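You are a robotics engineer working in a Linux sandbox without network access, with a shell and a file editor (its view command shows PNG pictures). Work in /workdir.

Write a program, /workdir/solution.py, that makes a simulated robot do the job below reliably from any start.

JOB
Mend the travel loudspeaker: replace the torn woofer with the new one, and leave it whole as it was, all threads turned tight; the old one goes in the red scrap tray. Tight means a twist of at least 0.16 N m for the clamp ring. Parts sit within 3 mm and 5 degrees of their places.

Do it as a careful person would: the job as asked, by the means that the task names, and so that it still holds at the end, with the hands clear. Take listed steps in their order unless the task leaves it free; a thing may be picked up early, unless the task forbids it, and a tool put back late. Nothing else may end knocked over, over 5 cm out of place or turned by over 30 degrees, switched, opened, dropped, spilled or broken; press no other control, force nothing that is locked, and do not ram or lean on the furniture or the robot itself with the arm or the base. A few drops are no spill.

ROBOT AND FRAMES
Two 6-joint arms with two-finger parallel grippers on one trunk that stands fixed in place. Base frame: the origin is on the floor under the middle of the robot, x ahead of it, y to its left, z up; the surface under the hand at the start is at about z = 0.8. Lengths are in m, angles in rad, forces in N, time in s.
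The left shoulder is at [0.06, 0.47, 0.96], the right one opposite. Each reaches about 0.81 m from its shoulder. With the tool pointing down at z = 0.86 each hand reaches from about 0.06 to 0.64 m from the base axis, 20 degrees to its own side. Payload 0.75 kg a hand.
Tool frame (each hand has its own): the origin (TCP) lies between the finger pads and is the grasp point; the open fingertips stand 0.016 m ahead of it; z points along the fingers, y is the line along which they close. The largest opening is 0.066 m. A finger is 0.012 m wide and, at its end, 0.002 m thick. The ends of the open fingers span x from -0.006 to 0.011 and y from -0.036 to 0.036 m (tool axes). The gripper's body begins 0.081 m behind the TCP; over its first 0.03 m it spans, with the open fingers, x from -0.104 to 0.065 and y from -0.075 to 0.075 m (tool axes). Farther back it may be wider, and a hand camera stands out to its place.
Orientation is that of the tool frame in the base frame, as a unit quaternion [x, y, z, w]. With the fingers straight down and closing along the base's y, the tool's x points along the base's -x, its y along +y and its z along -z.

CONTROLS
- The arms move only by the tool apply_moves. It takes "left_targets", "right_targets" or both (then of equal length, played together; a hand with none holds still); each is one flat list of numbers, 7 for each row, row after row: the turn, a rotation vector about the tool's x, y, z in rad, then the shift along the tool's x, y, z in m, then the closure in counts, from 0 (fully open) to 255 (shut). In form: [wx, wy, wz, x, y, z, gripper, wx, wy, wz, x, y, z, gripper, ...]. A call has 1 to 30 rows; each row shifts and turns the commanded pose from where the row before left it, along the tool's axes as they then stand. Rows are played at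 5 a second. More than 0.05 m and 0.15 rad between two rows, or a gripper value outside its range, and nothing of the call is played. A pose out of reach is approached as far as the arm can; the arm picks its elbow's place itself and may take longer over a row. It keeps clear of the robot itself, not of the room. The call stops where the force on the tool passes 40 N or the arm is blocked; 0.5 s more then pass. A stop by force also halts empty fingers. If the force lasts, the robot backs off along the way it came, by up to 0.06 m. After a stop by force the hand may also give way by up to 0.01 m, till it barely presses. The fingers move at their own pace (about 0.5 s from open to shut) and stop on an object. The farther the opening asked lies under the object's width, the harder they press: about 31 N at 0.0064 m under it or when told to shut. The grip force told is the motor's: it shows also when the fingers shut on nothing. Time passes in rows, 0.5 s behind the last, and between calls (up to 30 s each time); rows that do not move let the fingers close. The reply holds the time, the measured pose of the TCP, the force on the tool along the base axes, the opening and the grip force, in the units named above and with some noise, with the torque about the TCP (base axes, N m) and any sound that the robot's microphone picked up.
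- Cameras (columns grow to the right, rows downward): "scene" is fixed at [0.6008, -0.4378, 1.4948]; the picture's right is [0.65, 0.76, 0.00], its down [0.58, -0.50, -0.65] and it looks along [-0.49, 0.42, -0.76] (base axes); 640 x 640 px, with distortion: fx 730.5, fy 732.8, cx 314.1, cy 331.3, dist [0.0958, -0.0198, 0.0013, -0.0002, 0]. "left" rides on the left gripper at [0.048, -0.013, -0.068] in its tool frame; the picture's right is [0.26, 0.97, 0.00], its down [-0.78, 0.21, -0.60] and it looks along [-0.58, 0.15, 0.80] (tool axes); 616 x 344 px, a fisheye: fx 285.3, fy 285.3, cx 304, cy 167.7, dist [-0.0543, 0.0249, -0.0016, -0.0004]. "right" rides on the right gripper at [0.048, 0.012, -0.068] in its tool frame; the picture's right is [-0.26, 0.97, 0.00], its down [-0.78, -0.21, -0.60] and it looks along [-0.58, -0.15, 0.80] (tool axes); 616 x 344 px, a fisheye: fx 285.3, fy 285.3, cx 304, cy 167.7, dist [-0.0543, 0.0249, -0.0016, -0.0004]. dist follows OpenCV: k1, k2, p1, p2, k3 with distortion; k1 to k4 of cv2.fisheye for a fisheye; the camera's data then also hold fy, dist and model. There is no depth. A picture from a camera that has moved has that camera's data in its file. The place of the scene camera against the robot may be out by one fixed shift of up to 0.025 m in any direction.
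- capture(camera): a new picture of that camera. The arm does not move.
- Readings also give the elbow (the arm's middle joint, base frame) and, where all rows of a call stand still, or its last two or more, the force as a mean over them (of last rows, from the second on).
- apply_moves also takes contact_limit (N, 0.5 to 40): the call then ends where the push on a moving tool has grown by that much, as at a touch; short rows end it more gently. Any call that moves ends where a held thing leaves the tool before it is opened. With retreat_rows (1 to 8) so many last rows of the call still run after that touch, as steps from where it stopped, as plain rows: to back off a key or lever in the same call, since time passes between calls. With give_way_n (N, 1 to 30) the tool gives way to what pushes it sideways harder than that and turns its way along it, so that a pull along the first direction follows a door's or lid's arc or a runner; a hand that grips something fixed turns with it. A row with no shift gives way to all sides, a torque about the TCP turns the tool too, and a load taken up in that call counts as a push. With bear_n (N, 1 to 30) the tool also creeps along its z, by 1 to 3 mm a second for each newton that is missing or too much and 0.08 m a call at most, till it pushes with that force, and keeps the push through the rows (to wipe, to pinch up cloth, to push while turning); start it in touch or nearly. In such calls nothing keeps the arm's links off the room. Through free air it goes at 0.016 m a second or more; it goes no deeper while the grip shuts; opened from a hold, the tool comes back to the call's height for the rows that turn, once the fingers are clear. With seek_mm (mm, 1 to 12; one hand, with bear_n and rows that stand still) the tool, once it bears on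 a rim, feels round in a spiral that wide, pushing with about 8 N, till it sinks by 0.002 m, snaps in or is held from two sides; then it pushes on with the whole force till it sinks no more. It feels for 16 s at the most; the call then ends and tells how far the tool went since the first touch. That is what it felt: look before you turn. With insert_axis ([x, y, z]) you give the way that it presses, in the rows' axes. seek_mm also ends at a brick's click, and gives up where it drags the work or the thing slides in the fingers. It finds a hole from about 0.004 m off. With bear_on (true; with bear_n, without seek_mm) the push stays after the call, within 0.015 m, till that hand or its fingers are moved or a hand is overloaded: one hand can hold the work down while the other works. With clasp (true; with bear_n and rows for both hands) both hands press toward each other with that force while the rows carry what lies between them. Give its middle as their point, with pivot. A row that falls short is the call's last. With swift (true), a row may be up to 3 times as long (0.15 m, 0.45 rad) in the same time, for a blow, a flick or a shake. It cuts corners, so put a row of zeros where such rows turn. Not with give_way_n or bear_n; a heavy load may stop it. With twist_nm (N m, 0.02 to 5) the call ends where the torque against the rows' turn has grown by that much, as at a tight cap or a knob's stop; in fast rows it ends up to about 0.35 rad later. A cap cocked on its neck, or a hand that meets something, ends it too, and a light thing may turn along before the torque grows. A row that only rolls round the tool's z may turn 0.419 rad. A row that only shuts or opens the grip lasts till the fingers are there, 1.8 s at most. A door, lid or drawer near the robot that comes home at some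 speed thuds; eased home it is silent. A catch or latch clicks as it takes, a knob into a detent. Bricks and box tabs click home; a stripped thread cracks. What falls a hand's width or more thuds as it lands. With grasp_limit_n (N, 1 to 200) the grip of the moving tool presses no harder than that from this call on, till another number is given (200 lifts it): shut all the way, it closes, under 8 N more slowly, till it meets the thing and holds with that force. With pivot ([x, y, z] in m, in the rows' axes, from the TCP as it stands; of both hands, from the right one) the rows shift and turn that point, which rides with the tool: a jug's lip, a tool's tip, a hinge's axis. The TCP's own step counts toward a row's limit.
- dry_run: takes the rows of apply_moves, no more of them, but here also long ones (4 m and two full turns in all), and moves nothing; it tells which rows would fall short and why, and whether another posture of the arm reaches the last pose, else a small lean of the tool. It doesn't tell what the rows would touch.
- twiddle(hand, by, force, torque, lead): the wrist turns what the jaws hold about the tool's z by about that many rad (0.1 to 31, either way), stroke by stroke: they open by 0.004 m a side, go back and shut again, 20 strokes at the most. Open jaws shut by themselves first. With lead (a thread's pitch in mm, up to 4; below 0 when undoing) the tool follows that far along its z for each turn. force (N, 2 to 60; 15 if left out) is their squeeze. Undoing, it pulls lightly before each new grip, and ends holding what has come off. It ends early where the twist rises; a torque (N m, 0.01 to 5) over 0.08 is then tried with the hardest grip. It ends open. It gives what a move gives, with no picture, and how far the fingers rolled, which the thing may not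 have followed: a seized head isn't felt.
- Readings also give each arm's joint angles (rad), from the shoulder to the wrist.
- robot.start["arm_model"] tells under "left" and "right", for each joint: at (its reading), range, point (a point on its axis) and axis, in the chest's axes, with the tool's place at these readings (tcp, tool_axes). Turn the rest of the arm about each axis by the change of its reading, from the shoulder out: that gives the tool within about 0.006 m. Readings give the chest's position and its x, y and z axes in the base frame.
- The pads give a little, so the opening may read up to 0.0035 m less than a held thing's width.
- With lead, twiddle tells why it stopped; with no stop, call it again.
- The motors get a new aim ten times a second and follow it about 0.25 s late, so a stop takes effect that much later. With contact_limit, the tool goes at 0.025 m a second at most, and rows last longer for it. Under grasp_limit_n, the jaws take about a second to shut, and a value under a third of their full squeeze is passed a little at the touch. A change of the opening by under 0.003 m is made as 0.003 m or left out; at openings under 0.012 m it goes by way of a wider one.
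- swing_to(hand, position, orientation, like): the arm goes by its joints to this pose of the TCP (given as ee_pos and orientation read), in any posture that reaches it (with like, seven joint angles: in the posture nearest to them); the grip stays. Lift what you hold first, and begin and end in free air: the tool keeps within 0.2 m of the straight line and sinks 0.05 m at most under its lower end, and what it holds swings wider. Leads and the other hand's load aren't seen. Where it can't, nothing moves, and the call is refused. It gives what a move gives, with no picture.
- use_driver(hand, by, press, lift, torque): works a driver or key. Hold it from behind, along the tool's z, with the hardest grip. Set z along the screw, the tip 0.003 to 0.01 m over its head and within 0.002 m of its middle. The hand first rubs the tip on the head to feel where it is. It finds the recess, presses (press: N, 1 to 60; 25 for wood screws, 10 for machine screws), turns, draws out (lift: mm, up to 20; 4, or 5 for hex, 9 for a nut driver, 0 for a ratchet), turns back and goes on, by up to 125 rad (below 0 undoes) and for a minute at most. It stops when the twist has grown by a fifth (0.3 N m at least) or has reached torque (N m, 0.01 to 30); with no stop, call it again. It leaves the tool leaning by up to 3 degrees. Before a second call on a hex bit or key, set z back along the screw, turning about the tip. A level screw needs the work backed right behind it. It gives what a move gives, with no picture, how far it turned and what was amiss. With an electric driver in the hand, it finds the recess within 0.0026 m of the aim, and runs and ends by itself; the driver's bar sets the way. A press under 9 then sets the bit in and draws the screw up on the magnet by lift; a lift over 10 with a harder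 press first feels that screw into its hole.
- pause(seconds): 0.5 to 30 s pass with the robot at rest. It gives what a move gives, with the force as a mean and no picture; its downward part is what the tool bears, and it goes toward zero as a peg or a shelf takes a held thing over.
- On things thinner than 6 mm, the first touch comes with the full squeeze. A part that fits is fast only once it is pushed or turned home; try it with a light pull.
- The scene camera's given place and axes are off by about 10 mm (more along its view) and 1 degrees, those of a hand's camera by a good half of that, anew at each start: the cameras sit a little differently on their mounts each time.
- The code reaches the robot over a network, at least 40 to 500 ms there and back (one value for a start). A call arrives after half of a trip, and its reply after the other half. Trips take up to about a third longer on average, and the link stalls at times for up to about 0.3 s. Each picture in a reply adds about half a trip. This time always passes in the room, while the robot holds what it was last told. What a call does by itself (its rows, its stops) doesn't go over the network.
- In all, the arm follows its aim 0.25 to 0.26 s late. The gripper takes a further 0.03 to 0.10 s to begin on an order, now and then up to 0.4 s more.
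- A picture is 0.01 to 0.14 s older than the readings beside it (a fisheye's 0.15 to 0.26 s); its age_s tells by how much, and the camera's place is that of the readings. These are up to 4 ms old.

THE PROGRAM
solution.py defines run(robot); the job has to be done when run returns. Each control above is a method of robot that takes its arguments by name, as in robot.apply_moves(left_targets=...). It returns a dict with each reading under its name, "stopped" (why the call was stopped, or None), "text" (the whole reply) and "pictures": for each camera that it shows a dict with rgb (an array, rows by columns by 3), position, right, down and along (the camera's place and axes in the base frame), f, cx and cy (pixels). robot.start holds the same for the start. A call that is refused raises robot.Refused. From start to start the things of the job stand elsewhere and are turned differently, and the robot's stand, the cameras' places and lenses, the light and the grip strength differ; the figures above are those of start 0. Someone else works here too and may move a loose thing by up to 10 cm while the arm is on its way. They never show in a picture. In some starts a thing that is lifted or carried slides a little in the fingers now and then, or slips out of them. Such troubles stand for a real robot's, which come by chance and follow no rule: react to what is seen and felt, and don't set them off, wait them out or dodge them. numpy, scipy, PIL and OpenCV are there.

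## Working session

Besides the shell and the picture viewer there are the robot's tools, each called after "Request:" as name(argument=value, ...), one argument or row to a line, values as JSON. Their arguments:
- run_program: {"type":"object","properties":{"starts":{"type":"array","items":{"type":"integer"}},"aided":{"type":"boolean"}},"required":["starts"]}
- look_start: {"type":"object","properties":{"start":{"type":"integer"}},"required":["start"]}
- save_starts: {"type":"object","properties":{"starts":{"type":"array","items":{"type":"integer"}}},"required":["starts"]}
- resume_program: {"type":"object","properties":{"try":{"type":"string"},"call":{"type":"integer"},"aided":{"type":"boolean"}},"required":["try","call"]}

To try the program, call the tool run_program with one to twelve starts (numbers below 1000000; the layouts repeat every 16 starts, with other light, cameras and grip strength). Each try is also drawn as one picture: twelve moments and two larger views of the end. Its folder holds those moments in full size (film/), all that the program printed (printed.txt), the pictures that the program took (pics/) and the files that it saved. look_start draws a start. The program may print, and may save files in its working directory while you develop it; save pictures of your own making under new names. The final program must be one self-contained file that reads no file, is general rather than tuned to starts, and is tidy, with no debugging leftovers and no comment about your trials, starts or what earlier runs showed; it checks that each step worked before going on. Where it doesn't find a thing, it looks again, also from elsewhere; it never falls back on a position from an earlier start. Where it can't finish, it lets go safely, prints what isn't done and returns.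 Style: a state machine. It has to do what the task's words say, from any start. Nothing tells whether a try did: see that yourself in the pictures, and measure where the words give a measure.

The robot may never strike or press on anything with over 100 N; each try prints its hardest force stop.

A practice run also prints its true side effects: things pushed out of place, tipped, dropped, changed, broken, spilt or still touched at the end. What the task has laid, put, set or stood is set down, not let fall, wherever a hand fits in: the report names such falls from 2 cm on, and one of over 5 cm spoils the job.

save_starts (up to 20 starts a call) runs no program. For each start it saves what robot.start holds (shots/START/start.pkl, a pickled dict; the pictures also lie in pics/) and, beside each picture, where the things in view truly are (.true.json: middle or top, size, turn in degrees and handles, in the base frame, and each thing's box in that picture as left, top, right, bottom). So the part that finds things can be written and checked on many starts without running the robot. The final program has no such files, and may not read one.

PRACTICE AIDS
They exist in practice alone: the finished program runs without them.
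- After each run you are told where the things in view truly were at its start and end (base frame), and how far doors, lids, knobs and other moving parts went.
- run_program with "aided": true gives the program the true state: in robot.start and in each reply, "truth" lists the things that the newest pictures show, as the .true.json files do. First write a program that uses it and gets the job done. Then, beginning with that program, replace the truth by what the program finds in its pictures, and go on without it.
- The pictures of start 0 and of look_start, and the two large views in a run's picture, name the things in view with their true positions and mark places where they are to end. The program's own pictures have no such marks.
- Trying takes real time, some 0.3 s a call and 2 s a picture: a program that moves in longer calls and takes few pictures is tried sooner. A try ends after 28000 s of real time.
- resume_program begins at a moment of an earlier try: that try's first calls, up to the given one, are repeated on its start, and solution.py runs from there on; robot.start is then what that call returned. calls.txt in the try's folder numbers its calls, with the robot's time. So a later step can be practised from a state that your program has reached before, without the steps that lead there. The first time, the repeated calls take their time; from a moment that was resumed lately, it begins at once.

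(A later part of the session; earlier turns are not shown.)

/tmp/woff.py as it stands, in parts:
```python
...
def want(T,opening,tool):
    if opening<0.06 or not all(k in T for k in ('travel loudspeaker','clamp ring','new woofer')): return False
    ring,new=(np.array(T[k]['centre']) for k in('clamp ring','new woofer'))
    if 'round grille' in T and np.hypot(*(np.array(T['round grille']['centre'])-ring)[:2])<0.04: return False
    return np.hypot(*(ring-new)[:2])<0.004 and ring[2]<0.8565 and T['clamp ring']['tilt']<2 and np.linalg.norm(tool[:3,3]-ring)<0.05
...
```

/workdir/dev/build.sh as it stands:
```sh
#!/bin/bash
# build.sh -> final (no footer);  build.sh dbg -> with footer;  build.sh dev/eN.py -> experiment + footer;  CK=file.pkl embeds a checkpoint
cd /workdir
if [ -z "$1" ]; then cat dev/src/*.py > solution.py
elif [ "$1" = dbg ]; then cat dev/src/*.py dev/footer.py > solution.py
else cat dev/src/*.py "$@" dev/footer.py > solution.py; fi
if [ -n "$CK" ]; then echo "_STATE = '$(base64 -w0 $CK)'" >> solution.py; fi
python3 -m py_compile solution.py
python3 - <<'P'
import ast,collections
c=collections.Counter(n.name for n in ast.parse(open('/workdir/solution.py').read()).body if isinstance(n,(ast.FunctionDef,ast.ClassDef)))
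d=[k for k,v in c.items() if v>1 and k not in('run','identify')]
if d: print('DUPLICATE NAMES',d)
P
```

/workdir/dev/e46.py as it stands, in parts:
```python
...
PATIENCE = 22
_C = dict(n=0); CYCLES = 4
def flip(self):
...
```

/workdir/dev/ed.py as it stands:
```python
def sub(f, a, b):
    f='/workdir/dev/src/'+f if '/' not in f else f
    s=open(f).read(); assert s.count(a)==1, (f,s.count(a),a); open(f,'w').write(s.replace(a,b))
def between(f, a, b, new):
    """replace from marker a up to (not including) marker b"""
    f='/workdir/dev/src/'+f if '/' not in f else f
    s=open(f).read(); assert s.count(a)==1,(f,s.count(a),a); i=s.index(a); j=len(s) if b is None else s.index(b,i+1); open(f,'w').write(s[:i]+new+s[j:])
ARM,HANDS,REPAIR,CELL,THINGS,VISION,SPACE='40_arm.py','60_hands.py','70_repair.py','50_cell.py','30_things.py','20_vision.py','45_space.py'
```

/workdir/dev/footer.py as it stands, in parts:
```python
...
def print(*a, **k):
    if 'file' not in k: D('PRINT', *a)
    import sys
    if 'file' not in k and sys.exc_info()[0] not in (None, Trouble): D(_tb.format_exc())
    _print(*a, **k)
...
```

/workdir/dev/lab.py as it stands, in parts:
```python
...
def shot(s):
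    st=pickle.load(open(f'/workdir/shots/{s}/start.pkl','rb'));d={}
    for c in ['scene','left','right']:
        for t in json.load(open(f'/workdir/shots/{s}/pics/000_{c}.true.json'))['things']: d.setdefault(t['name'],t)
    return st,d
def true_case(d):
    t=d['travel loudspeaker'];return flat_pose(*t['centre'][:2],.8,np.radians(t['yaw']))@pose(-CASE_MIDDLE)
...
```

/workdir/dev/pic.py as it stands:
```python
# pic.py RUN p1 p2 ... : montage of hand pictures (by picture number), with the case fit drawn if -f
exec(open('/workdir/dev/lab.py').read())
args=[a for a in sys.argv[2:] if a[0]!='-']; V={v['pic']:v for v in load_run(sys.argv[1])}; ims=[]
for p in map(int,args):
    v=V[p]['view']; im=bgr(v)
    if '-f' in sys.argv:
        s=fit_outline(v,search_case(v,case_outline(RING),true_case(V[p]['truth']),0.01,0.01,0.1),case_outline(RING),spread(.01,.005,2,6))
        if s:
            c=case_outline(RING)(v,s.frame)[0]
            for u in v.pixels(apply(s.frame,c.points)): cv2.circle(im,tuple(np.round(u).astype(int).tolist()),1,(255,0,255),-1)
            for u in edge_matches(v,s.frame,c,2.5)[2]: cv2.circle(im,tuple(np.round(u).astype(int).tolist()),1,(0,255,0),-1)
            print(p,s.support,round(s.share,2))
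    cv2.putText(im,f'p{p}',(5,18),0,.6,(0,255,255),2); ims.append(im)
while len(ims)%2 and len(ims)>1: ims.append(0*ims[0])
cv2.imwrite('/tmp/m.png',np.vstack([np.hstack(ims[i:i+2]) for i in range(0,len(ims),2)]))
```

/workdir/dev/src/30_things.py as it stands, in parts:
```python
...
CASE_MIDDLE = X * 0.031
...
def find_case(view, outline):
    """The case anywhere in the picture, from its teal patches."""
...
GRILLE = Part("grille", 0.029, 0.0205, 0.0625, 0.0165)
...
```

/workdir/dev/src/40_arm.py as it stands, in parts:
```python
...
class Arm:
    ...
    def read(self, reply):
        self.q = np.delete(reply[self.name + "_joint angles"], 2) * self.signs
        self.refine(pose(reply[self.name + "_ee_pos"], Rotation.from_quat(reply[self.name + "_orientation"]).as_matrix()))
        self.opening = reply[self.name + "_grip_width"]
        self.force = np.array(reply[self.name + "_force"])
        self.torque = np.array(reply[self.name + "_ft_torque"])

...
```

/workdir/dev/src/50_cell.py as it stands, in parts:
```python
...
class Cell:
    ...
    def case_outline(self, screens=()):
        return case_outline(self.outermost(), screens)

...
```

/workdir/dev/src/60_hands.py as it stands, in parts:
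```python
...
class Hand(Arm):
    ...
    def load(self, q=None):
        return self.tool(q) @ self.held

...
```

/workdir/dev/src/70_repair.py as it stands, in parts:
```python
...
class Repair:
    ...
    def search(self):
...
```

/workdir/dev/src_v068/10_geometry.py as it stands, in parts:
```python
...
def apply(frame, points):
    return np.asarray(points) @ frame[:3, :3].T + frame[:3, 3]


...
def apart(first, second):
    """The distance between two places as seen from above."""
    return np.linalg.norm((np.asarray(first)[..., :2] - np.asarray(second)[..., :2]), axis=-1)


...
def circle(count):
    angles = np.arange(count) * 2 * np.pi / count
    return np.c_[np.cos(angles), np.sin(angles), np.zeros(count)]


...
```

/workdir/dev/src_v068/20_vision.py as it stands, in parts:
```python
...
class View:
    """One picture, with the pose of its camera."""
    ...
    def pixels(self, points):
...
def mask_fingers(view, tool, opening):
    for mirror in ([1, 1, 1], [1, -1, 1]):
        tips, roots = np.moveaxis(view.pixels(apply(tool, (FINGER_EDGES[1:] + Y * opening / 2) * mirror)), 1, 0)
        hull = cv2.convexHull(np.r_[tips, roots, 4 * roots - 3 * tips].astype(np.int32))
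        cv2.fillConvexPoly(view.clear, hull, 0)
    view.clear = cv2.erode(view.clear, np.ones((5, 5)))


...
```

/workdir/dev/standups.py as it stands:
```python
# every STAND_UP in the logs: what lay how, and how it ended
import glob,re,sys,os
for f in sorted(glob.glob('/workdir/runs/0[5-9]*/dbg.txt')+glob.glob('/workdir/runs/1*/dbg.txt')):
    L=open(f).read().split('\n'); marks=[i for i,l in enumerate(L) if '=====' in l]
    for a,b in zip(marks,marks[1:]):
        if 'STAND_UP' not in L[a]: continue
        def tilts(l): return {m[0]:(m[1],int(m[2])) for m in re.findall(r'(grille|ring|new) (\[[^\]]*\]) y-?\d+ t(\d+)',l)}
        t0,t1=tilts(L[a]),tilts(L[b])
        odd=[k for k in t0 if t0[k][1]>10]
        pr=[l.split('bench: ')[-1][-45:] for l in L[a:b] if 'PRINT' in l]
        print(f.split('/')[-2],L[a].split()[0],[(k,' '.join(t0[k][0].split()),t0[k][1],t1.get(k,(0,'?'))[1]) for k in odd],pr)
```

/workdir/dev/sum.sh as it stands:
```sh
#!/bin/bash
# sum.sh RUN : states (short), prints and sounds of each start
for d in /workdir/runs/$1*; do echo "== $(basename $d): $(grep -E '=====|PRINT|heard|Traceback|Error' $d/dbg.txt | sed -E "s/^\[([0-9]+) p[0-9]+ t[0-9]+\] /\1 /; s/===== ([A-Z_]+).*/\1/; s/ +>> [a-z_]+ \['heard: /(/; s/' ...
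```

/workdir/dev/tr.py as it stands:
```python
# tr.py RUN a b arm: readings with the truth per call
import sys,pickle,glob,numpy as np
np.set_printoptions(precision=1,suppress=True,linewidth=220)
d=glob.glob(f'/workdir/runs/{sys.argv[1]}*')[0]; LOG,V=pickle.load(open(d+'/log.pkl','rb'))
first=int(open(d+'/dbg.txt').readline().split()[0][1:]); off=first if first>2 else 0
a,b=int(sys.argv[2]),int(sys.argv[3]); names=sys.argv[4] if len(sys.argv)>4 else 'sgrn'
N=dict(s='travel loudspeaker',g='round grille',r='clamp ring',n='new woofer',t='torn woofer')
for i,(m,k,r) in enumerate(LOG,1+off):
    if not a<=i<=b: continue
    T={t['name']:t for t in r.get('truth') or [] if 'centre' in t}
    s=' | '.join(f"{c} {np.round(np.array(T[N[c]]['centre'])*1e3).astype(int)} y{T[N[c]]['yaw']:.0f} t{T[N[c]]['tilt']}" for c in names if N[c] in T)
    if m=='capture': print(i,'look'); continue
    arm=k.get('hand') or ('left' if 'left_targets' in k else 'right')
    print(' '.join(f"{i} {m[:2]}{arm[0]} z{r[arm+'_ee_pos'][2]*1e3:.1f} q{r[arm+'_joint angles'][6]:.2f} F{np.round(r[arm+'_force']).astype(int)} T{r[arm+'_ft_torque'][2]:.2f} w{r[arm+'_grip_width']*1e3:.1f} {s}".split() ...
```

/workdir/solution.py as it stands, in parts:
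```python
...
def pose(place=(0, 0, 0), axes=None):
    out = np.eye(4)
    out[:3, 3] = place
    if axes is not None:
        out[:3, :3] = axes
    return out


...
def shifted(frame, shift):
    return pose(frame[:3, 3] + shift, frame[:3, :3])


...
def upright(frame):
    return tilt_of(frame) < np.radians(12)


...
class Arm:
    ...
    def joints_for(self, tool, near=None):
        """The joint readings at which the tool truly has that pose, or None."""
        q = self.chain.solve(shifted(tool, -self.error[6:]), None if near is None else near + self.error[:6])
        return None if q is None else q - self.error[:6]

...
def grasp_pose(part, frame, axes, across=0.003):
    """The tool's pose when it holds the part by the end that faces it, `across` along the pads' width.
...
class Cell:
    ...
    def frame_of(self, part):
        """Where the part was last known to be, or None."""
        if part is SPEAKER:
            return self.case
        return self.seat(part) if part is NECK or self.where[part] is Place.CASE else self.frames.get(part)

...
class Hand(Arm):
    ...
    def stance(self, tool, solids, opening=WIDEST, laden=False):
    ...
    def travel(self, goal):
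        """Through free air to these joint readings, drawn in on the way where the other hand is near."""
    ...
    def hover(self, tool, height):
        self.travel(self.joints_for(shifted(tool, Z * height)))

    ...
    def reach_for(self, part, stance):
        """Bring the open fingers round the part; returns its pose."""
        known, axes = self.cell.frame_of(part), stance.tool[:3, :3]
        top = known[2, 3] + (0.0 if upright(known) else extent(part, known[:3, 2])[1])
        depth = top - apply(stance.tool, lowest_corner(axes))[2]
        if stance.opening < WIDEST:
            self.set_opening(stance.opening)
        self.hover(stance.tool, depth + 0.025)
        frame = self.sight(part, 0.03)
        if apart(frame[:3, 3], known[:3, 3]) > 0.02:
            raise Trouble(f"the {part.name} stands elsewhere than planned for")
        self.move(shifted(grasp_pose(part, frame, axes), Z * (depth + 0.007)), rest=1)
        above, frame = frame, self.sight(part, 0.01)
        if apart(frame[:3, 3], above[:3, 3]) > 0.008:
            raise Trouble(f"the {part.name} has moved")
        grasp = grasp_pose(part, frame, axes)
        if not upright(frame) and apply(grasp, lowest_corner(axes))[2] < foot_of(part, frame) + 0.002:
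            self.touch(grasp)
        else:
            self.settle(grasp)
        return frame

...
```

```bash
cd /workdir; python3 dev/standups.py | grep ^083 | cut -c1-170; grep -h "harness" runs/083*/dbg.txt | cut -c1-150
```

```text
083_start1 [131 [('new', '[ 401 -256 812]', 180, 180)] ['the new woofer is not where it was']
083_start1 [149 [('new', '[ 401 -256 812]', 180, 66)] []
083_start1 [179 [('new', '[ 289 -148 816]', 66, 0)] []
083_start10 [80 [('new', '[ 404 -361 812]', 180, 66)] []
083_start10 [114 [('new', '[335 -29 817]', 66, 0)] []
083_start10 [205 [('new', '[ 374 -247 812]', 180, 66)] []
083_start10 [236 [('new', '[332 -35 817]', 66, 0)] []
083_start10 [297 [('new', '[384 51 812]', 180, 66)] []
083_start10 [328 [('new', '[274 -15 816]', 66, 0)] []
083_start11 [122 [('new', '[476 346 812]', 180, 180)] ['the new woofer is not where it was']
083_start11 [140 [('new', '[454 258 812]', 180, 180)] ['w 9 (left hand): the held thing left the tool']
083_start11 [167 [('new', '[477 262 812]', 180, 66)] []
083_start11 [198 [('new', '[438 158 817]', 66, 0)] []
083_start11 [261 [('new', '[407 178 812]', 180, 66)] []
083_start11 [291 [('new', '[434 153 816]', 66, 0)] []
083_start11 [358 [('new', '[584 296 819]', 66, 0)] []
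083_start6 [54 [('new', '[ 259 -185 817]', 66, 66)] []
083_start6 [86 [('new', '[ 273 -151 817]', 66, 0)] []
083_start6 [155 [('new', '[ 308 -211 817]', 66, 66)] []
083_start6 [189 [('new', '[ 272 -157 817]', 66, 0)] []
083_start6 [276 [('new', '[ 305 -201 812]', 180, 180)] ['the new woofer is not where it was']
083_start6 [293 [('new', '[ 305 -201 812]', 180, 180)] ['the new woofer is not where it was']
083_start6 [311 [('new', '[ 305 -201 812]', 180, 180)] ['the new woofer is not where it was']
083_start6 [328 [('new', '[ 305 -201 812]', 180, 180)] ['the new woofer is not where it was']
083_start6 [346 [('new', '[ 305 -201 812]', 180, 180)] ['the new woofer is not where it was']
083_start6 [364 [('new', '[ 305 -201 812]', 180, 180)] ['the new woofer is not where it was']
[58 p15 t116] harness the right arm was stopped in row 9 (right hand): the held thing left the tool
[208 p48 t406] harness no flip plan
[212 p48 t416] harness no flip plan
[281 p62 t617] harness the left arm was stopped in row 14 (left hand): the held thing left the tool
[373 p83 t844] harness the right arm was stopped in row 8 (right hand): the held thing left the tool
[42 p16 t95] harness the left arm can't bring the new woofer to its place
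[108 p26 t197] harness the left arm was stopped in row 12 (left hand): the held thing left the tool
[241 p55 t465] harness the left arm was stopped in row 7 (left hand): the held thing left the tool
[354 p81 t718] harness no flip plan
[50 p14 t119] harness no flip plan
[151 p34 t313] harness no flip plan
```

```bash
cd /workdir; grep -E "^\[(27[6-9]|28[0-9]|29[0-9]) " runs/083_start6/dbg.txt | cut -c1-130 | head -12; grep -E "^\[(13[1-9]) " runs/083_start1/dbg.txt | cut -c1-130 | head -4;  grep -E "^\[(12[2-9]) " runs/083_start11/dbg.txt | cut -c1-130 | head -4; for a in "083_start1 50 58" "083_start10 274 281" "083_start10 366 373" "083_start11 102 108" "083_start11 235 241" "083_start11 148 156"; do python3 dev/tr.py $a n | grep -v look| tail -4; echo; done
```

```text
[276 p60 t590] learn right 155 0.99 miss [ 0.3 -0.3  0.  -0.   0.2 -0.2] rest [ 0.1 -0.1  0.  -0.   0.2 -0.1] case [ 356.2 -134.6]
[276 p60 t590] identify new woofer 2 [ 324. -204.  825.] (array([ 307.9, -204.8,  813.8]), 177) | [' new [ 305 -201  812] y-150 t1
[276 p60 t590] judge new woofer [ 55.  -64.1 -54.7] 176.6
[276 p60 t590] FLIPPED 2.62 loudspeaker [ 360 -162  824] y-75 t0 | grille [ 352 -132  852] y-75 t0 | ring [ 352 -132  851] y-75 t0
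[276 p60 t590] ===== STAND_UP loudspeaker [ 360 -162  824] y-75 t0 | grille [ 352 -132  852] y-75 t0 | ring [ 352 -132  851] y-75 
[279 p61 t603] PRINT stand a fallen part on the bench: the new woofer is not where it was
[287 p61 t612] ===== SEARCH loudspeaker [ 360 -162  824] y-75 t0 | grille [ 352 -132  852] y-75 t0 | ring [ 352 -132  851] y-75 t0
[291 p63 t624] learn right 110 1.01 miss [ 0.1  0.1  0.1  0.1 -0.1 -0. ] rest [ 0.1  0.   0.1  0.1 -0.1  0. ] case [ 356.1 -134.5]
[293 p64 t629] learn right 146 1.0 miss [-0.1 -0.2 -0.2 -0.   0.1 -0.1] rest [-0.  -0.1 -0.1 -0.   0.1 -0. ] case [ 356.2 -134.5] 
[293 p64 t629] identify new woofer 2 [ 324. -208.  825.] (array([ 308.3, -203.8,  812.7]), 179) | [' new [ 305 -201  812] y-150 t1
[293 p64 t629] judge new woofer [ 54.8 -64.1 -55.8] 179.3
[293 p64 t629] ===== STAND_UP loudspeaker [ 360 -162  824] y-75 t0 | grille [ 352 -132  852] y-75 t0 | ring [ 352 -132  851] y-75 
[131 p30 t249] learn right 162 1.07 miss [-227.8  420.2    1.9    0.7    0.4 -147.5] rest [-0.3  0.3  0.8  0.2 -0.5  0.1] case [30
[131 p30 t249] identify new woofer 2 [ 404. -252.  825.] (array([ 406.7, -258.3,  812.7]), 179) | [' new [ 401 -256  812] y-71 t18
[131 p30 t249] judge new woofer [257.8 -46.5 -55.8] 179.3
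[131 p30 t249] FLIPPED 2.62 loudspeaker [316 -37 824] y-57 t0 | grille [299 -11 852] y-57 t0 | ring [299 -11 851] y-57 t0 | torn [
[122 p29 t217] identify new woofer 2 [460. 368. 825.] (array([481.4, 347.2, 813.4]), 178) | [' new [476 346 812] y-61 t180']
[122 p29 t217] judge new woofer [-233.6  145.3  -55.1] 177.8
[122 p29 t217] ===== STAND_UP loudspeaker [324  84 824] y-91 t0 | grille [324 115 852] y-91 t0 | ring [324 115 851] y-91 t0 | torn
[126 p30 t233] PRINT stand a fallen part on the bench: the new woofer is not where it was
55 apr z822.7 q-0.33 F[ 2 2 -2] T0.00 w52.0 n [ 402 -338 816] y118 t66
56 apr z823.6 q-0.33 F[ 2 2 -2] T-0.05 w52.0 n [ 402 -338 816] y118 t66
57 apr z823.7 q-0.32 F[-1 0 0] T0.00 w52.0 n [ 402 -338 816] y118 t66
58 apr z824.1 q-0.33 F[-1 0 0] T0.02 w39.5 n [ 402 -337 816] y118 t66

277 apl z838.2 q1.07 F[-3 2 2] T0.00 w39.3 n [282 -12 813] y129 t0
278 apl z838.2 q1.07 F[-2 3 2] T0.00 w38.5 n [282 -12 813] y129 t0
279 apl z861.6 q1.12 F[ 1 -1 -2] T0.06 w38.5 n [282 -11 836] y129 t1
281 apl z881.7 q1.71 F[-1 3 0] T-0.05 w0.0 n [384 51 812] y74 t180

369 apr z823.8 q1.02 F[ 0 -1 1] T-0.03 w39.6 n [281 -13 813] y90 t0
370 apr z823.8 q1.02 F[-1 -1 1] T0.01 w38.5 n [281 -13 813] y90 t0
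371 apr z848.8 q1.06 F[ 0 1 -2] T-0.07 w38.5 n [281 -14 837] y90 t1
373 apr z864.5 q0.44 F[0 0 0] T0.06 w0.0 n [332 -21 812] y62 t0

104 apl z824.3 q-0.64 F[0 0 0] T0.01 w39.3 n [475 284 817] y32 t67
105 apl z825.1 q-0.65 F[-3 2 0] T-0.01 w38.5 n [475 284 818] y32 t67
106 apl z848.6 q-0.68 F[ 1 1 -2] T0.00 w38.5 n [474 285 841] y33 t67
108 apl z865.1 q-1.24 F[ 1 -1 0] T0.00 w0.0 n [476 346 812] y-61 t180

237 apl z841.0 q0.94 F[1 0 1] T0.03 w39.3 n [413 135 813] y-174 t0
238 apl z840.9 q0.94 F[-1 1 2] T-0.01 w38.5 n [413 135 813] y-174 t0
239 apl z864.1 q0.97 F[ 0 0 -3] T0.03 w38.5 n [412 137 836] y-174 t1
241 apl z877.6 q0.50 F[0 0 0] T-0.01 w0.0 n [407 178 812] y-159 t180

153 apl z837.5 q-0.59 F[ 2 -1 -2] T-0.04 w28.3 n [454 256 812] y-66 t180
154 swl z837.6 q-0.59 F[0 0 2] T-0.01 w0.0 n [454 256 812] y-66 t180
155 apl z837.3 q-0.59 F[ 3 -4 9] T0.03 w0.0 n [454 256 812] y-66 t180
156 apl z837.3 q-0.59 F[ 3 -3 9] T0.03 w0.0 n [454 256 812] y-66 t180
```

```bash
cd /workdir; python3 dev/tr.py 083_start11 141 155 n | cut -c1-120; grep -E "learn|=====|identify|PRINT" runs/083_start1/dbg.txt | awk -F'[[ ]' '$2>=58 && $2<=131' | cut -c1-175; python3 dev/pic.py 083_start6 61; cp /tmp/m.png /tmp/a.png; python3 dev/pic.py 083_start11 30 35 36; python3 -c "
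import cv2,numpy as np
a,b=cv2.imread('/tmp/a.png'),cv2.imread('/tmp/m.png'); b[344:688,616:]=a[:344,:616]; cv2.imwrite('/tmp/m.png',b)"
```

```text
141 apl z909.0 q1.34 F[-2 0 0] T0.00 w52.0 n [454 258 812] y-67 t180
142 apl z862.5 q-0.60 F[-3 3 2] T0.05 w52.0 n [454 258 812] y-67 t180
143 apl z861.7 q-0.60 F[-2 2 2] T0.03 w52.0 n [454 258 812] y-67 t180
144 look
145 apl z842.4 q-0.59 F[-1 0 1] T0.00 w52.0 n [454 258 812] y-67 t180
146 look
147 swl z841.9 q-0.58 F[0 1 1] T-0.02 w52.0 n [454 258 812] y-67 t180
148 apl z819.5 q-0.56 F[ 1 -1 2] T-0.01 w52.0 n [454 258 812] y-67 t180
149 apl z818.3 q-0.56 F[0 0 1] T0.03 w52.0 n [454 258 812] y-67 t180
150 apl z813.2 q-0.56 F[-4 3 8] T0.02 w52.3 n [454 258 812] y-67 t180
151 apl z812.6 q-0.57 F[-9 5 12] T-0.16 w47.6 n [454 258 812] y-67 t180
152 apl z812.8 q-0.56 F[-7 4 8] T-0.02 w38.5 n [454 257 813] y-67 t180
153 apl z837.5 q-0.59 F[ 2 -1 -2] T-0.04 w28.3 n [454 256 812] y-66 t180
154 swl z837.6 q-0.59 F[0 0 2] T-0.01 w0.0 n [454 256 812] y-66 t180
155 apl z837.3 q-0.59 F[ 3 -4 9] T0.03 w0.0 n [454 256 812] y-66 t180
[66 p15 t124] ===== SEARCH loudspeaker [316 -37 824] y-57 t0 | grille [299 -11 852] y-57 t0 | ring [299 -11 851] y-57 t0 | torn [299 -11 843] y-57 t0 | new [ 418 -244  812] y1
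[72 p18 t134] identify new woofer 2 [ 424.  -244.6  825. ] (array([ 423.8, -244.7,  812.2]), 0) | [' new [ 418 -244  812] y118 t0']
[72 p18 t134] ===== PULL_GRILLE loudspeaker [316 -37 824] y-57 t0 | grille [299 -11 852] y-57 t0 | ring [299 -11 851] y-57 t0 | torn [299 -11 843] y-57 t0 | new [ 418 -244  81
[98 p23 t184] learn right 116 1.01 miss [-0.2 -0.8  0.4 -0.5  0.1 -0.2] rest [ 0.  -0.1 -0.  -0.5  0.1 -0.1] case [303.9 -13. ] -57.1 err [ 1.1  0.1 -0.5 -3.5 -1.1  0.6] [-0.6
[100 p24 t188] learn right 72 0.94 miss [ 0.5  0.2 -0.6 -0.1 -0.4  0.1] rest [ 0.1  0.1 -0.1 -0.  -0.2  0. ] case [304.2 -12.6] -57.0 err [ 1.   0.1 -0.6 -3.4 -0.9  0.5] [-0.6
[100 p24 t188] identify new woofer 2 [ 240. -132.  825.] (array([ 241.2, -133.2,  816.6]), 67) | [' new [ 236 -132  817] y103 t66']
[129 p29 t245] learn right 82 0.41 miss [ 228.9 -423.3    1.    -0.1   -0.7  147.3] rest [ 0.1 -0.1  0.3  0.5 -0.1 -0. ] case [ 533.1 -435.4] 90.4 err [ 0.9  0.2 -0.6 -3.3 -1.
[131 p30 t249] learn right 162 1.07 miss [-227.8  420.2    1.9    0.7    0.4 -147.5] rest [-0.3  0.3  0.8  0.2 -0.5  0.1] case [305.9 -16.4] -57.2 err [ 0.9  0.2 -0.7 -3.5 -0.
[131 p30 t249] identify new woofer 2 [ 404. -252.  825.] (array([ 406.7, -258.3,  812.7]), 179) | [' new [ 401 -256  812] y-71 t180']
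[131 p30 t249] ===== STAND_UP loudspeaker [316 -37 824] y-57 t0 | grille [299 -11 852] y-57 t0 | ring [299 -11 851] y-57 t0 | torn [299 -11 843] y-57 t0 | new [ 401 -256  812]
```

View /tmp/m.png

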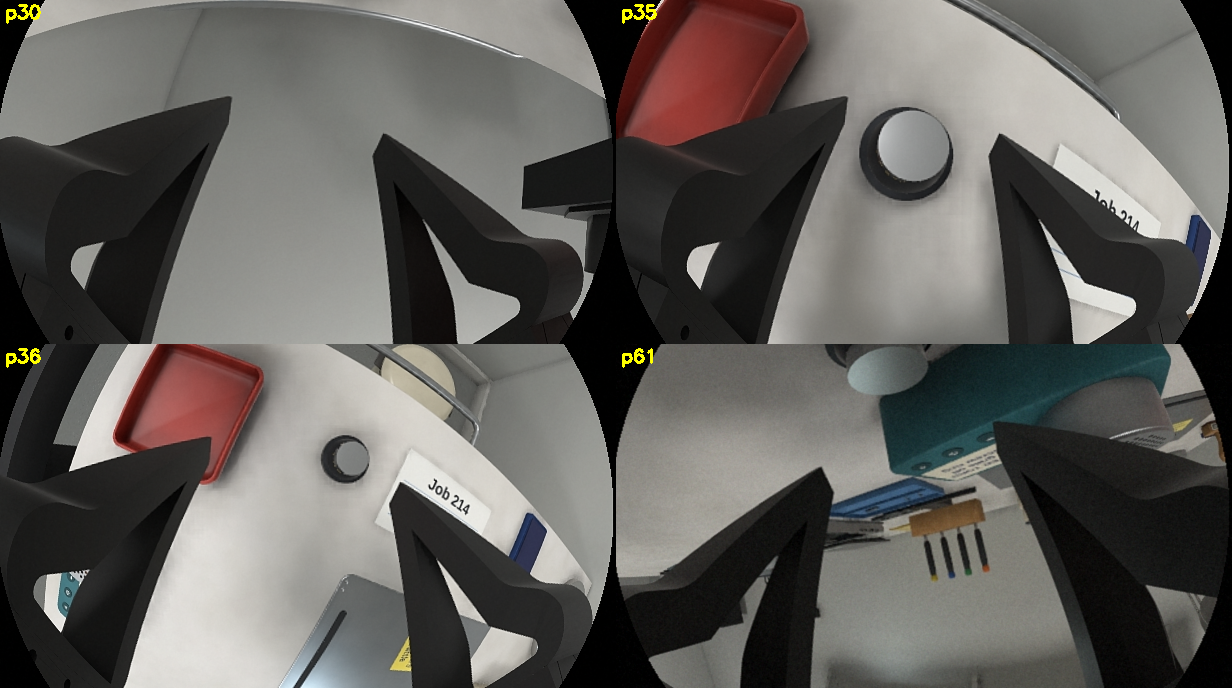

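```bash
cd /workdir; sed -n 76,102p dev/src/30_things.py; grep -n -B1 -A12 "^class Sighting" dev/src/20_vision.py; python3 - <<'E'
import glob,re,numpy as np
rows=[]
for f in sorted(glob.glob('/workdir/runs/0[7-9]*/dbg.txt')):
    for l in open(f):
        m=re.search(r'learn (\w+) (\d+) ([\d.]+) miss \[([^\]]*)\]',l)
        if m:
            miss=np.array(m[4].split(),float); d=np.hypot(*miss[:2])
            if d>30: rows.append((f.split('/')[-2],l.split()[0],int(m[2]),float(m[3]),round(d)))
print(rows)
E
```

```text
    shifts = grid(span(0.006, 0.0015), span(0.006, 0.0015), span(min(height, 0.008), 0.004))
    return search_outline(view, frames, outline, shifts, 0.0018)


def find_case(view, outline):
    """The case anywhere in the picture, from its teal patches."""
    patches = cv2.morphologyEx((view.teal > 0.5).astype(np.uint8), cv2.MORPH_CLOSE, np.ones((7, 7)))
    _, _, stats, centres = cv2.connectedComponentsWithStats(patches)
    found = []
    for index in 1 + np.argsort(-stats[1:, cv2.CC_STAT_AREA])[:5]:
        place = view.on_level(centres[index], TABLE + 0.03)
        if stats[index, cv2.CC_STAT_AREA] < 150 or not in_work_area(place):
            continue
        guess = flat_pose(*place[:2], TABLE) @ pose(-CASE_MIDDLE)
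        start = search_case(view, outline, guess, 0.04, 0.0, np.pi)
        seen = fit_outline(view, start, outline, spread(0.02, 0.02, 1.5, 8))
        if seen and seen.support >= 70:
            found.append(seen)
    return max(found, key=lambda seen: seen.support, default=None)


def in_work_area(place):
    return 0.12 < place[0] < 0.75 and abs(place[1]) < 0.55


# ---------------------------------------------------------------- the loose parts
# Their frames stand at the middle of their top face.
163-@dataclass
164:class Sighting:
165-    frame: np.ndarray
166-    covariance: np.ndarray
167-    support: int
168-    share: float
169-
170-
171-def edge_matches(view, frame, contour, reach):
172-    """The contour points that find their edge, with the edge's normals, pixels and weights; and how many should have."""
173-    points = apply(frame, contour.points)
174-    pixels = view.pixels(points)
175-    along = unit(view.pixels(points + contour.along @ frame[:3, :3].T * 1e-4) - pixels)
176-    normal = along[:, ::-1] * [1, -1]
[('078_start22', '[438', 181, 1.01, 54), ('079_start18', '[715', 150, 0.84, 86), ('080_start31', '[7', 169, 0.83, 68), ('083_start1', '[129', 82, 0.41, 481), ('083_start1', '[131', 162, 1.07, 478)]
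```

```bash
cd /workdir; ls shots | wc -l; cat > /tmp/t.py <<'E'
exec(open('/workdir/dev/bench.py').read())
rows=[]
for s in sorted(map(int,os.listdir('/workdir/shots')))[:40]:
    st,d=shot(s); T=true_case(d); p=dict(st['pictures']['scene']); v=View(p)
    seen=find_case(v,case_outline(GRILLE)); a=None if not seen else (seen.support,round(seen.share,2),round(apart(seen.frame[:3,3],T[:3,3])*1e3))
    c=v.pixels(apply(T,CASE_MIDDLE+Z*.03)); im=p['rgb'].copy(); cv2.circle(im,tuple(int(x) for x in c),75,(200,200,200),-1); p['rgb']=im
    seen=find_case(View(p),case_outline(GRILLE)); b=None if not seen else (seen.support,round(seen.share,2))
    print(s,a,b,end=' | ',flush=True)
E
python3 /tmp/t.py
```

```text
16
0 (168, np.float64(0.98), 5) None | 1 (167, np.float64(1.0), 12) None | 2 (166, np.float64(0.99), 10) None | 3 (198, np.float64(0.97), 9) None | 4 (199, np.float64(1.0), 9) None | 5 (145, np.float64(0.8), 17) None | 6 (183, np.float64(0.99), 17) None | 7 (199, np.float64(0.92), 21) (78, np.float64(0.35)) | 8 (201, np.float64(0.99), 11) None | 9 (160, np.float64(0.82), 8) None | 10 (175, np.float64(0.97), 22) None | 11 (152, np.float64(0.89), 7) None | 12 (154, np.float64(0.92), 17) None | 13 (166, np.float64(0.82), 23) None | 14 (193, np.float64(0.89), 16) None | 15 (149, np.float64(0.77), 23) None | 
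```

```bash
cd /workdir; cat >> dev/bench.py <<'E'

def lazy_views(name,want=lambda *a:True):
    """(call, picture number, view, truth) for the hand pictures of a run, loaded one at a time"""
    d=glob.glob(f'/workdir/runs/{name}*')[0]
    LOG,V=pickle.load(open(d+'/log.pkl','rb'))
    caps=[(i,r['pictures'][k['camera']]) for i,(m,k,r) in enumerate(LOG,1) if m=='capture']
    files=sorted(glob.glob(d+'/pics/*.png'),key=lambda f:(int(os.path.basename(f).split('_')[0]),f))[-len(caps):]
    for pic,name,frame,tool,opening,truth in V:
        if not want(pic,truth,opening,tool): continue
        p=dict(caps[pic-1][1]);p['rgb']=cv2.imread(files[pic-1])[...,::-1]
        v=View(p,frame); mask_fingers(v,tool,opening)
        yield caps[pic-1][0],pic,v,truth
E
cat > /tmp/t2.py <<'E'
exec(open('/workdir/dev/bench.py').read())
good,bad=[],[]
for run in ['080_start32','080_start30','083_start1','083_start10','083_start11']:
    for call,pic,v,T in lazy_views(run,lambda pic,T,o,tool: tool[2,3]>0.89 and 'travel loudspeaker' in T):
        seen=find_case(v,case_outline(GRILLE))
        if seen: (good if apart(seen.frame[:3,3],true_case(T)[:3,3])<0.03 else bad).append((seen.support,round(float(seen.share),2)))
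print('good',sorted(good,key=lambda x:x[1])[:25],len(good)); print('bad',sorted(bad,key=lambda x:-x[1]))
E
timeout 550 python3 /tmp/t2.py
```

```text
good [(109, 0.63), (109, 0.63), (71, 0.65), (122, 0.71), (109, 0.75), (120, 0.75), (127, 0.76), (97, 0.76), (97, 0.76), (98, 0.77), (98, 0.77), (144, 0.79), (155, 0.8), (86, 0.81), (86, 0.81), (147, 0.81), (144, 0.81), (146, 0.82), (117, 0.82), (72, 0.85), (156, 0.85), (138, 0.86), (151, 0.88), (160, 0.9), (97, 0.9)] 71
bad [(93, 1.07), (80, 0.56), (80, 0.56), (95, 0.52), (90, 0.5), (101, 0.49), (101, 0.49), (102, 0.48), (102, 0.48)]
```

```bash
cd /workdir; python3 - <<'E'
exec(open('/workdir/dev/ed.py').read())
sub(THINGS,"if seen and seen.support >= 70:","if seen and seen.support >= 70 and seen.share > 0.6:")
sub(HANDS,'''        """Bring the open fingers round the part; returns its pose."""
        known, axes = self.cell.frame_of(part), stance.tool[:3, :3]
''','''        """Bring the open fingers round the part, and return its pose. A fallen part stays in sight if they come lengthwise."""
        known, axes = self.cell.frame_of(part), stance.tool[:3, :3]
        back = Z if upright(known) else axes[:, 2] / axes[2, 2]
''')
sub(HANDS,"        self.hover(stance.tool, depth + 0.025)\n","        self.travel(self.joints_for(shifted(stance.tool, back * (depth + 0.025))))\n")
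sub(HANDS,"grasp_pose(part, frame, axes), Z * (depth + 0.007))","grasp_pose(part, frame, axes), back * (depth + 0.007))")
E
CK=runs/083_start6/ck_0276_STAND_UP.pkl dev/build.sh dev/e46.py; sed -i 's/^_C = dict(n=0); CYCLES = 4/_C = dict(n=2); CYCLES = 4/' solution.py; ls runs/083_start6/ck_0276*
```

```text
runs/083_start6/ck_0276_STAND_UP.pkl
```

Request:
resume_program(
  try="083_start6",
  call=276,
  aided=true,
)

```text
start 6: the program ran to its end; ended at 1198 s after 279 calls; force stops 0; side effects: none; picture: runs/084_start6/film.png
truly, at the start (base frame, m): travel loudspeaker middle [0.36, -0.162, 0.824], turned -75.0 degrees; new woofer middle [0.262, -0.066, 0.812], turned 167.0 degrees; clamp ring middle [0.352, -0.132, 0.851], turned -75.0 degrees; round grille middle [0.352, -0.132, 0.852], turned -75.0 degrees; torn woofer middle [0.352, -0.132, 0.843], turned -75.0 degrees; red scrap tray top [0.326, 0.034, 0.804], turned 96.0 degrees; scrap tray middle [0.326, 0.034, 0.812], turned 96.0 degrees; screw tray middle [0.55, -0.355, 0.804], turned -90.0 degrees; battery link middle [0.574, -0.389, 0.804], turned -82.0 degrees; index card middle [0.54, 0.215, 0.801], turned 0.0 degrees; fault note middle [0.61, 0.07, 0.802], turned -82.0 degrees; bottom cover middle [0.601, -0.05, 0.802], turned -88.0 degrees; right-channel speaker middle [0.652, -0.342, 0.805], turned -90.0 degrees; rubber stamp middle [0.645, 0.185, 0.833], turned -90.0 degrees; port board middle [0.682, -0.492, 0.817], turned -90.0 degrees; five point driver middle [0.775, -0.331, 0.872], turned -90.0 degrees
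truly, at the end (base frame, m): travel loudspeaker middle [0.36, -0.162, 0.824], turned -75.0 degrees; new woofer middle [0.268, -0.145, 0.812], turned 95.0 degrees; clamp ring middle [0.352, -0.132, 0.851], turned -75.0 degrees; round grille middle [0.352, -0.132, 0.852], turned -75.0 degrees; torn woofer middle [0.352, -0.132, 0.843], turned -75.0 degrees; red scrap tray top [0.326, 0.034, 0.804], turned 96.0 degrees; scrap tray middle [0.326, 0.034, 0.812], turned 96.0 degrees; board screw middle [0.564, -0.309, 0.805], turned -90.0 degrees; bottom cover middle [0.601, -0.05, 0.802], turned -88.0 degrees; board screw middle [0.564, -0.328, 0.805], turned -50.0 degrees; screw tray middle [0.55, -0.355, 0.804], turned -90.0 degrees; board screw middle [0.58, -0.313, 0.805], turned -10.0 degrees; board screw middle [0.58, -0.332, 0.805], turned 30.0 degrees; battery link middle [0.574, -0.389, 0.804], turned -82.0 degrees; index card middle [0.54, 0.215, 0.801], turned 0.0 degrees; right-channel speaker middle [0.652, -0.342, 0.805], turned -90.0 degrees
truly, parts that move: laptop lid turns from 0 (shut) to 125 (open) degrees: -0 at the start, -0 to -0 on the way, -0 at the end; glue drying box power key slides from 0 (shut) to 2 (open) mm: -0 at the start, -0 to -0 on the way, -0 at the end; glue drying box lid turns from 0 (shut) to 100 (open) degrees: -0 at the start, -0 to -0 on the way, -0 at the end
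The loudspeaker is mended.
```

```bash
cd /workdir; python3 dev/standups.py | grep ^084 | cut -c1-170; grep -h "harness" runs/084*/dbg.txt | cut -c1-150; CK=runs/080_start32/ck_0199_SEARCH.pkl dev/build.sh dbg
```

```text
084_start6 [276 [('new', '[ 305 -201 812]', 180, 66)] []
084_start6 [306 [('new', '[ 261 -199 817]', 66, 0)] []
084_start6 [401 [('new', '[ 245 -123 812]', 180, 67)] []
084_start6 [433 [('new', '[ 268 -210 816]', 67, 0)] []
084_start6 [495 [('new', '[ 251 -161 816]', 66, 66)] []
084_start6 [525 [('new', '[ 271 -152 817]', 66, 0)] []
[491 p46 t1064] harness no flip plan
```

Request:
resume_program(
  try="080_start32",
  call=199,
  aided=true,
)

```text
start 32: the program ran to its end; ended at 906 s after 300 calls; force stops 0; side effects: none; picture: runs/085_start32/film.png
truly, at the start (base frame, m): travel loudspeaker middle [0.365, -0.234, 0.824], turned -85.0 degrees; new woofer middle [0.265, -0.139, 0.812], turned -158.0 degrees; clamp ring middle [0.362, -0.203, 0.851], turned -85.0 degrees; round grille middle [0.362, -0.203, 0.852], turned -85.0 degrees; torn woofer middle [0.362, -0.203, 0.843], turned -85.0 degrees; red scrap tray top [0.319, 0.005, 0.804], turned -20.0 degrees; scrap tray middle [0.319, 0.005, 0.812], turned -20.0 degrees; index card middle [0.54, 0.115, 0.801], turned 0.0 degrees; fault note middle [0.61, -0.03, 0.802], turned -82.0 degrees; rubber stamp middle [0.645, 0.085, 0.833], turned -90.0 degrees; bottom cover middle [0.601, -0.15, 0.802], turned -88.0 degrees; screw tray middle [0.55, -0.455, 0.804], turned -90.0 degrees; battery link middle [0.574, -0.489, 0.804], turned -82.0 degrees
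truly, at the end (base frame, m): travel loudspeaker middle [0.351, -0.211, 0.824], turned -85.0 degrees; new woofer middle [0.349, -0.18, 0.843], turned -142.0 degrees; clamp ring middle [0.349, -0.181, 0.851], turned -44.0 degrees; round grille middle [0.349, -0.181, 0.852], turned -85.0 degrees; torn woofer middle [0.32, 0.008, 0.816], turned -58.0 degrees; red scrap tray top [0.319, 0.006, 0.804], turned -20.0 degrees; screw tray middle [0.55, -0.455, 0.804], turned -90.0 degrees; battery link middle [0.574, -0.489, 0.804], turned -82.0 degrees; right-channel speaker middle [0.652, -0.442, 0.805], turned -90.0 degrees; port board middle [0.682, -0.592, 0.817], turned -90.0 degrees; laptop middle [0.613, -0.75, 0.813], turned -90.0 degrees
truly, parts that move: glue drying box lid turns from 0 (shut) to 100 (open) degrees: -0 at the start, -0 to -0 on the way, -0 at the end
set the grille on: the right arm was stopped in row 2 (right hand): the held thing left the tool
The loudspeaker is mended.
```

```bash
cd /workdir; python3 dev/standups.py | grep ^085 | cut -c1-170; dev/sum.sh 085 | cut -c1-900
```

```text
085_start32 [207 [('new', '[ 207 -103 812]', 180, 66)] []
085_start32 [239 [('new', '[ 281 -313 817]', 66, 0)] []
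== 085_start32: 199 SEARCH 207 STAND_UP 233 SEARCH 239 STAND_UP 268 SEARCH 274 INSERT 306 SEAT_RING 344 TIGHTEN 442 FIT_GRILLE 468 !set the grille on: the right arm was stopped in row 2 (right hand): the held thing left the tool 476 SEARCH 482 PRESS_GRILLE 492(snap) 495 CHECK 499 !The loudspeaker is mended. 499 END 
```

```bash
cd /workdir; ls runs | tail -4; grep -E "^\[(46[0-9]|47[0-9]|48[0-9]) " runs/085_start32/dbg.txt | grep -v learn | cut -c1-220; python3 dev/tr.py 085_start32 458 476 sgr | cut -c1-170
```

```text
083_start11
083_start6
084_start6
085_start32
[462 p48 t836] settle right 3 [-0.6 -0.2 -1.2 -0.   0.3 -0. ]
[467 p48 t842] settle right 5 [ 0.1  0.4 -0.1 -0.1  0.1 -0.2]
[468 p48 t843]   >> apply_moves ['stopped in row 2 (right hand): the held thing left the tool; the commanded pose is now the measured one']
[468 p48 t843] PRINT set the grille on: the right arm was stopped in row 2 (right hand): the held thing left the tool
[476 p48 t851] ===== SEARCH loudspeaker [ 351 -211  824] y-85 t0 | grille [ 349 -180  854] y-85 t0 | ring [ 349 -181  851] y-44 t0 | torn [320   8 816] y-58 t0 | new [ 349 -180  843] y-142 t0
[482 p51 t862] identify grille 2 [ 353.9 -179.   820.5] (array([ 353.7, -179.3,  853.7]), 1) | [' grille [ 349 -180  854] y-85 t0 ']
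[482 p51 t862] judge grille [0.1 0.  1.5] 0.6
[482 p51 t862] ===== PRESS_GRILLE loudspeaker [ 351 -211  824] y-85 t0 | grille [ 349 -180  854] y-85 t0 | ring [ 349 -181  851] y-44 t0 | torn [320   8 816] y-58 t0 | new [ 349 -180  843] y-142 t0
[489 p52 t882] settle right 3 [ 0.8 -0.4 -2.  -0.   0.1  0.1]
458 apr z901.4 q-2.10 F[ 0 0 -2] T-0.02 w55.5 s [ 351 -211 824] y-85 t0 | g [ 348 -181 878] y-85 t0 | r [ 349 -181 851] y-44 t0
459 look
460 swr z901.8 q-2.10 F[0 0 0] T-0.03 w55.5 s [ 351 -211 824] y-85 t0 | g [ 348 -181 878] y-85 t0 | r [ 349 -181 851] y-44 t0
461 apr z899.6 q-2.10 F[-3 -2 0] T-0.03 w55.5 s [ 351 -211 824] y-85 t0 | g [ 347 -180 876] y-85 t0 | r [ 349 -181 851] y-44 t0
462 apr z899.7 q-2.10 F[-1 -2 -1] T-0.03 w55.5 s [ 351 -211 824] y-85 t0 | g [ 348 -181 876] y-85 t0 | r [ 349 -181 851] y-44 t0
463 swr z900.0 q-2.10 F[-2 -1 0] T-0.01 w55.5 s [ 351 -211 824] y-85 t0 | g [ 348 -180 876] y-85 t0 | r [ 349 -181 851] y-44 t0
464 apr z884.8 q-2.09 F[2 1 1] T-0.02 w55.5 s [ 351 -211 824] y-85 t0 | g [ 349 -179 861] y-85 t0 | r [ 349 -181 851] y-44 t0
465 apr z884.6 q-2.09 F[ 0 0 -1] T0.02 w55.5 s [ 351 -211 824] y-85 t0 | g [ 348 -181 861] y-85 t0 | r [ 349 -181 851] y-44 t0
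466 apr z884.7 q-2.09 F[-1 0 0] T-0.01 w55.5 s [ 351 -211 824] y-85 t0 | g [ 348 -180 861] y-85 t0 | r [ 349 -181 851] y-44 t0
467 apr z884.8 q-2.09 F[0 0 0] T0.03 w55.5 s [ 351 -211 824] y-85 t0 | g [ 349 -180 861] y-85 t0 | r [ 349 -181 851] y-44 t0
468 apr z884.8 q-2.09 F[0 0 1] T-0.02 w48.5 s [ 351 -211 824] y-85 t0 | g [ 349 -180 854] y-85 t0 | r [ 349 -181 851] y-44 t0
469 swl z1049.2 q1.50 F[0 0 0] T-0.03 w65.5 s [ 351 -211 824] y-85 t0 | g [ 349 -180 854] y-85 t0 | r [ 349 -181 851] y-44 t0
470 swr z884.8 q-2.09 F[-1 0 0] T0.01 w21.0 s [ 351 -211 824] y-85 t0 | g [ 349 -180 854] y-85 t0 | r [ 349 -181 851] y-44 t0
471 apr z884.8 q-2.09 F[0 0 1] T-0.02 w0.0 s [ 351 -211 824] y-85 t0 | g [ 349 -180 854] y-85 t0 | r [ 349 -181 851] y-44 t0
472 apr z884.7 q-2.09 F[ 0 -1 0] T-0.02 w0.0 s [ 351 -211 824] y-85 t0 | g [ 349 -180 854] y-85 t0 | r [ 349 -181 851] y-44 t0
473 apr z884.7 q-2.09 F[ 0 -1 1] T0.01 w4.0 s [ 351 -211 824] y-85 t0 | g [ 349 -180 854] y-85 t0 | r [ 349 -181 851] y-44 t0
474 apr z884.6 q-2.09 F[0 0 1] T-0.02 w66.0 s [ 351 -211 824] y-85 t0 | g [ 349 -180 854] y-85 t0 | r [ 349 -181 851] y-44 t0
475 apl z1049.8 q1.50 F[0 0 0] T0.01 w65.5 s [ 351 -211 824] y-85 t0 | g [ 349 -180 854] y-85 t0 | r [ 349 -181 851] y-44 t0
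476 apr z884.6 q-2.09 F[0 0 0] T-0.01 w66.0 s [ 351 -211 824] y-85 t0 | g [ 349 -180 854] y-85 t0 | r [ 349 -181 851] y-44 t0
```

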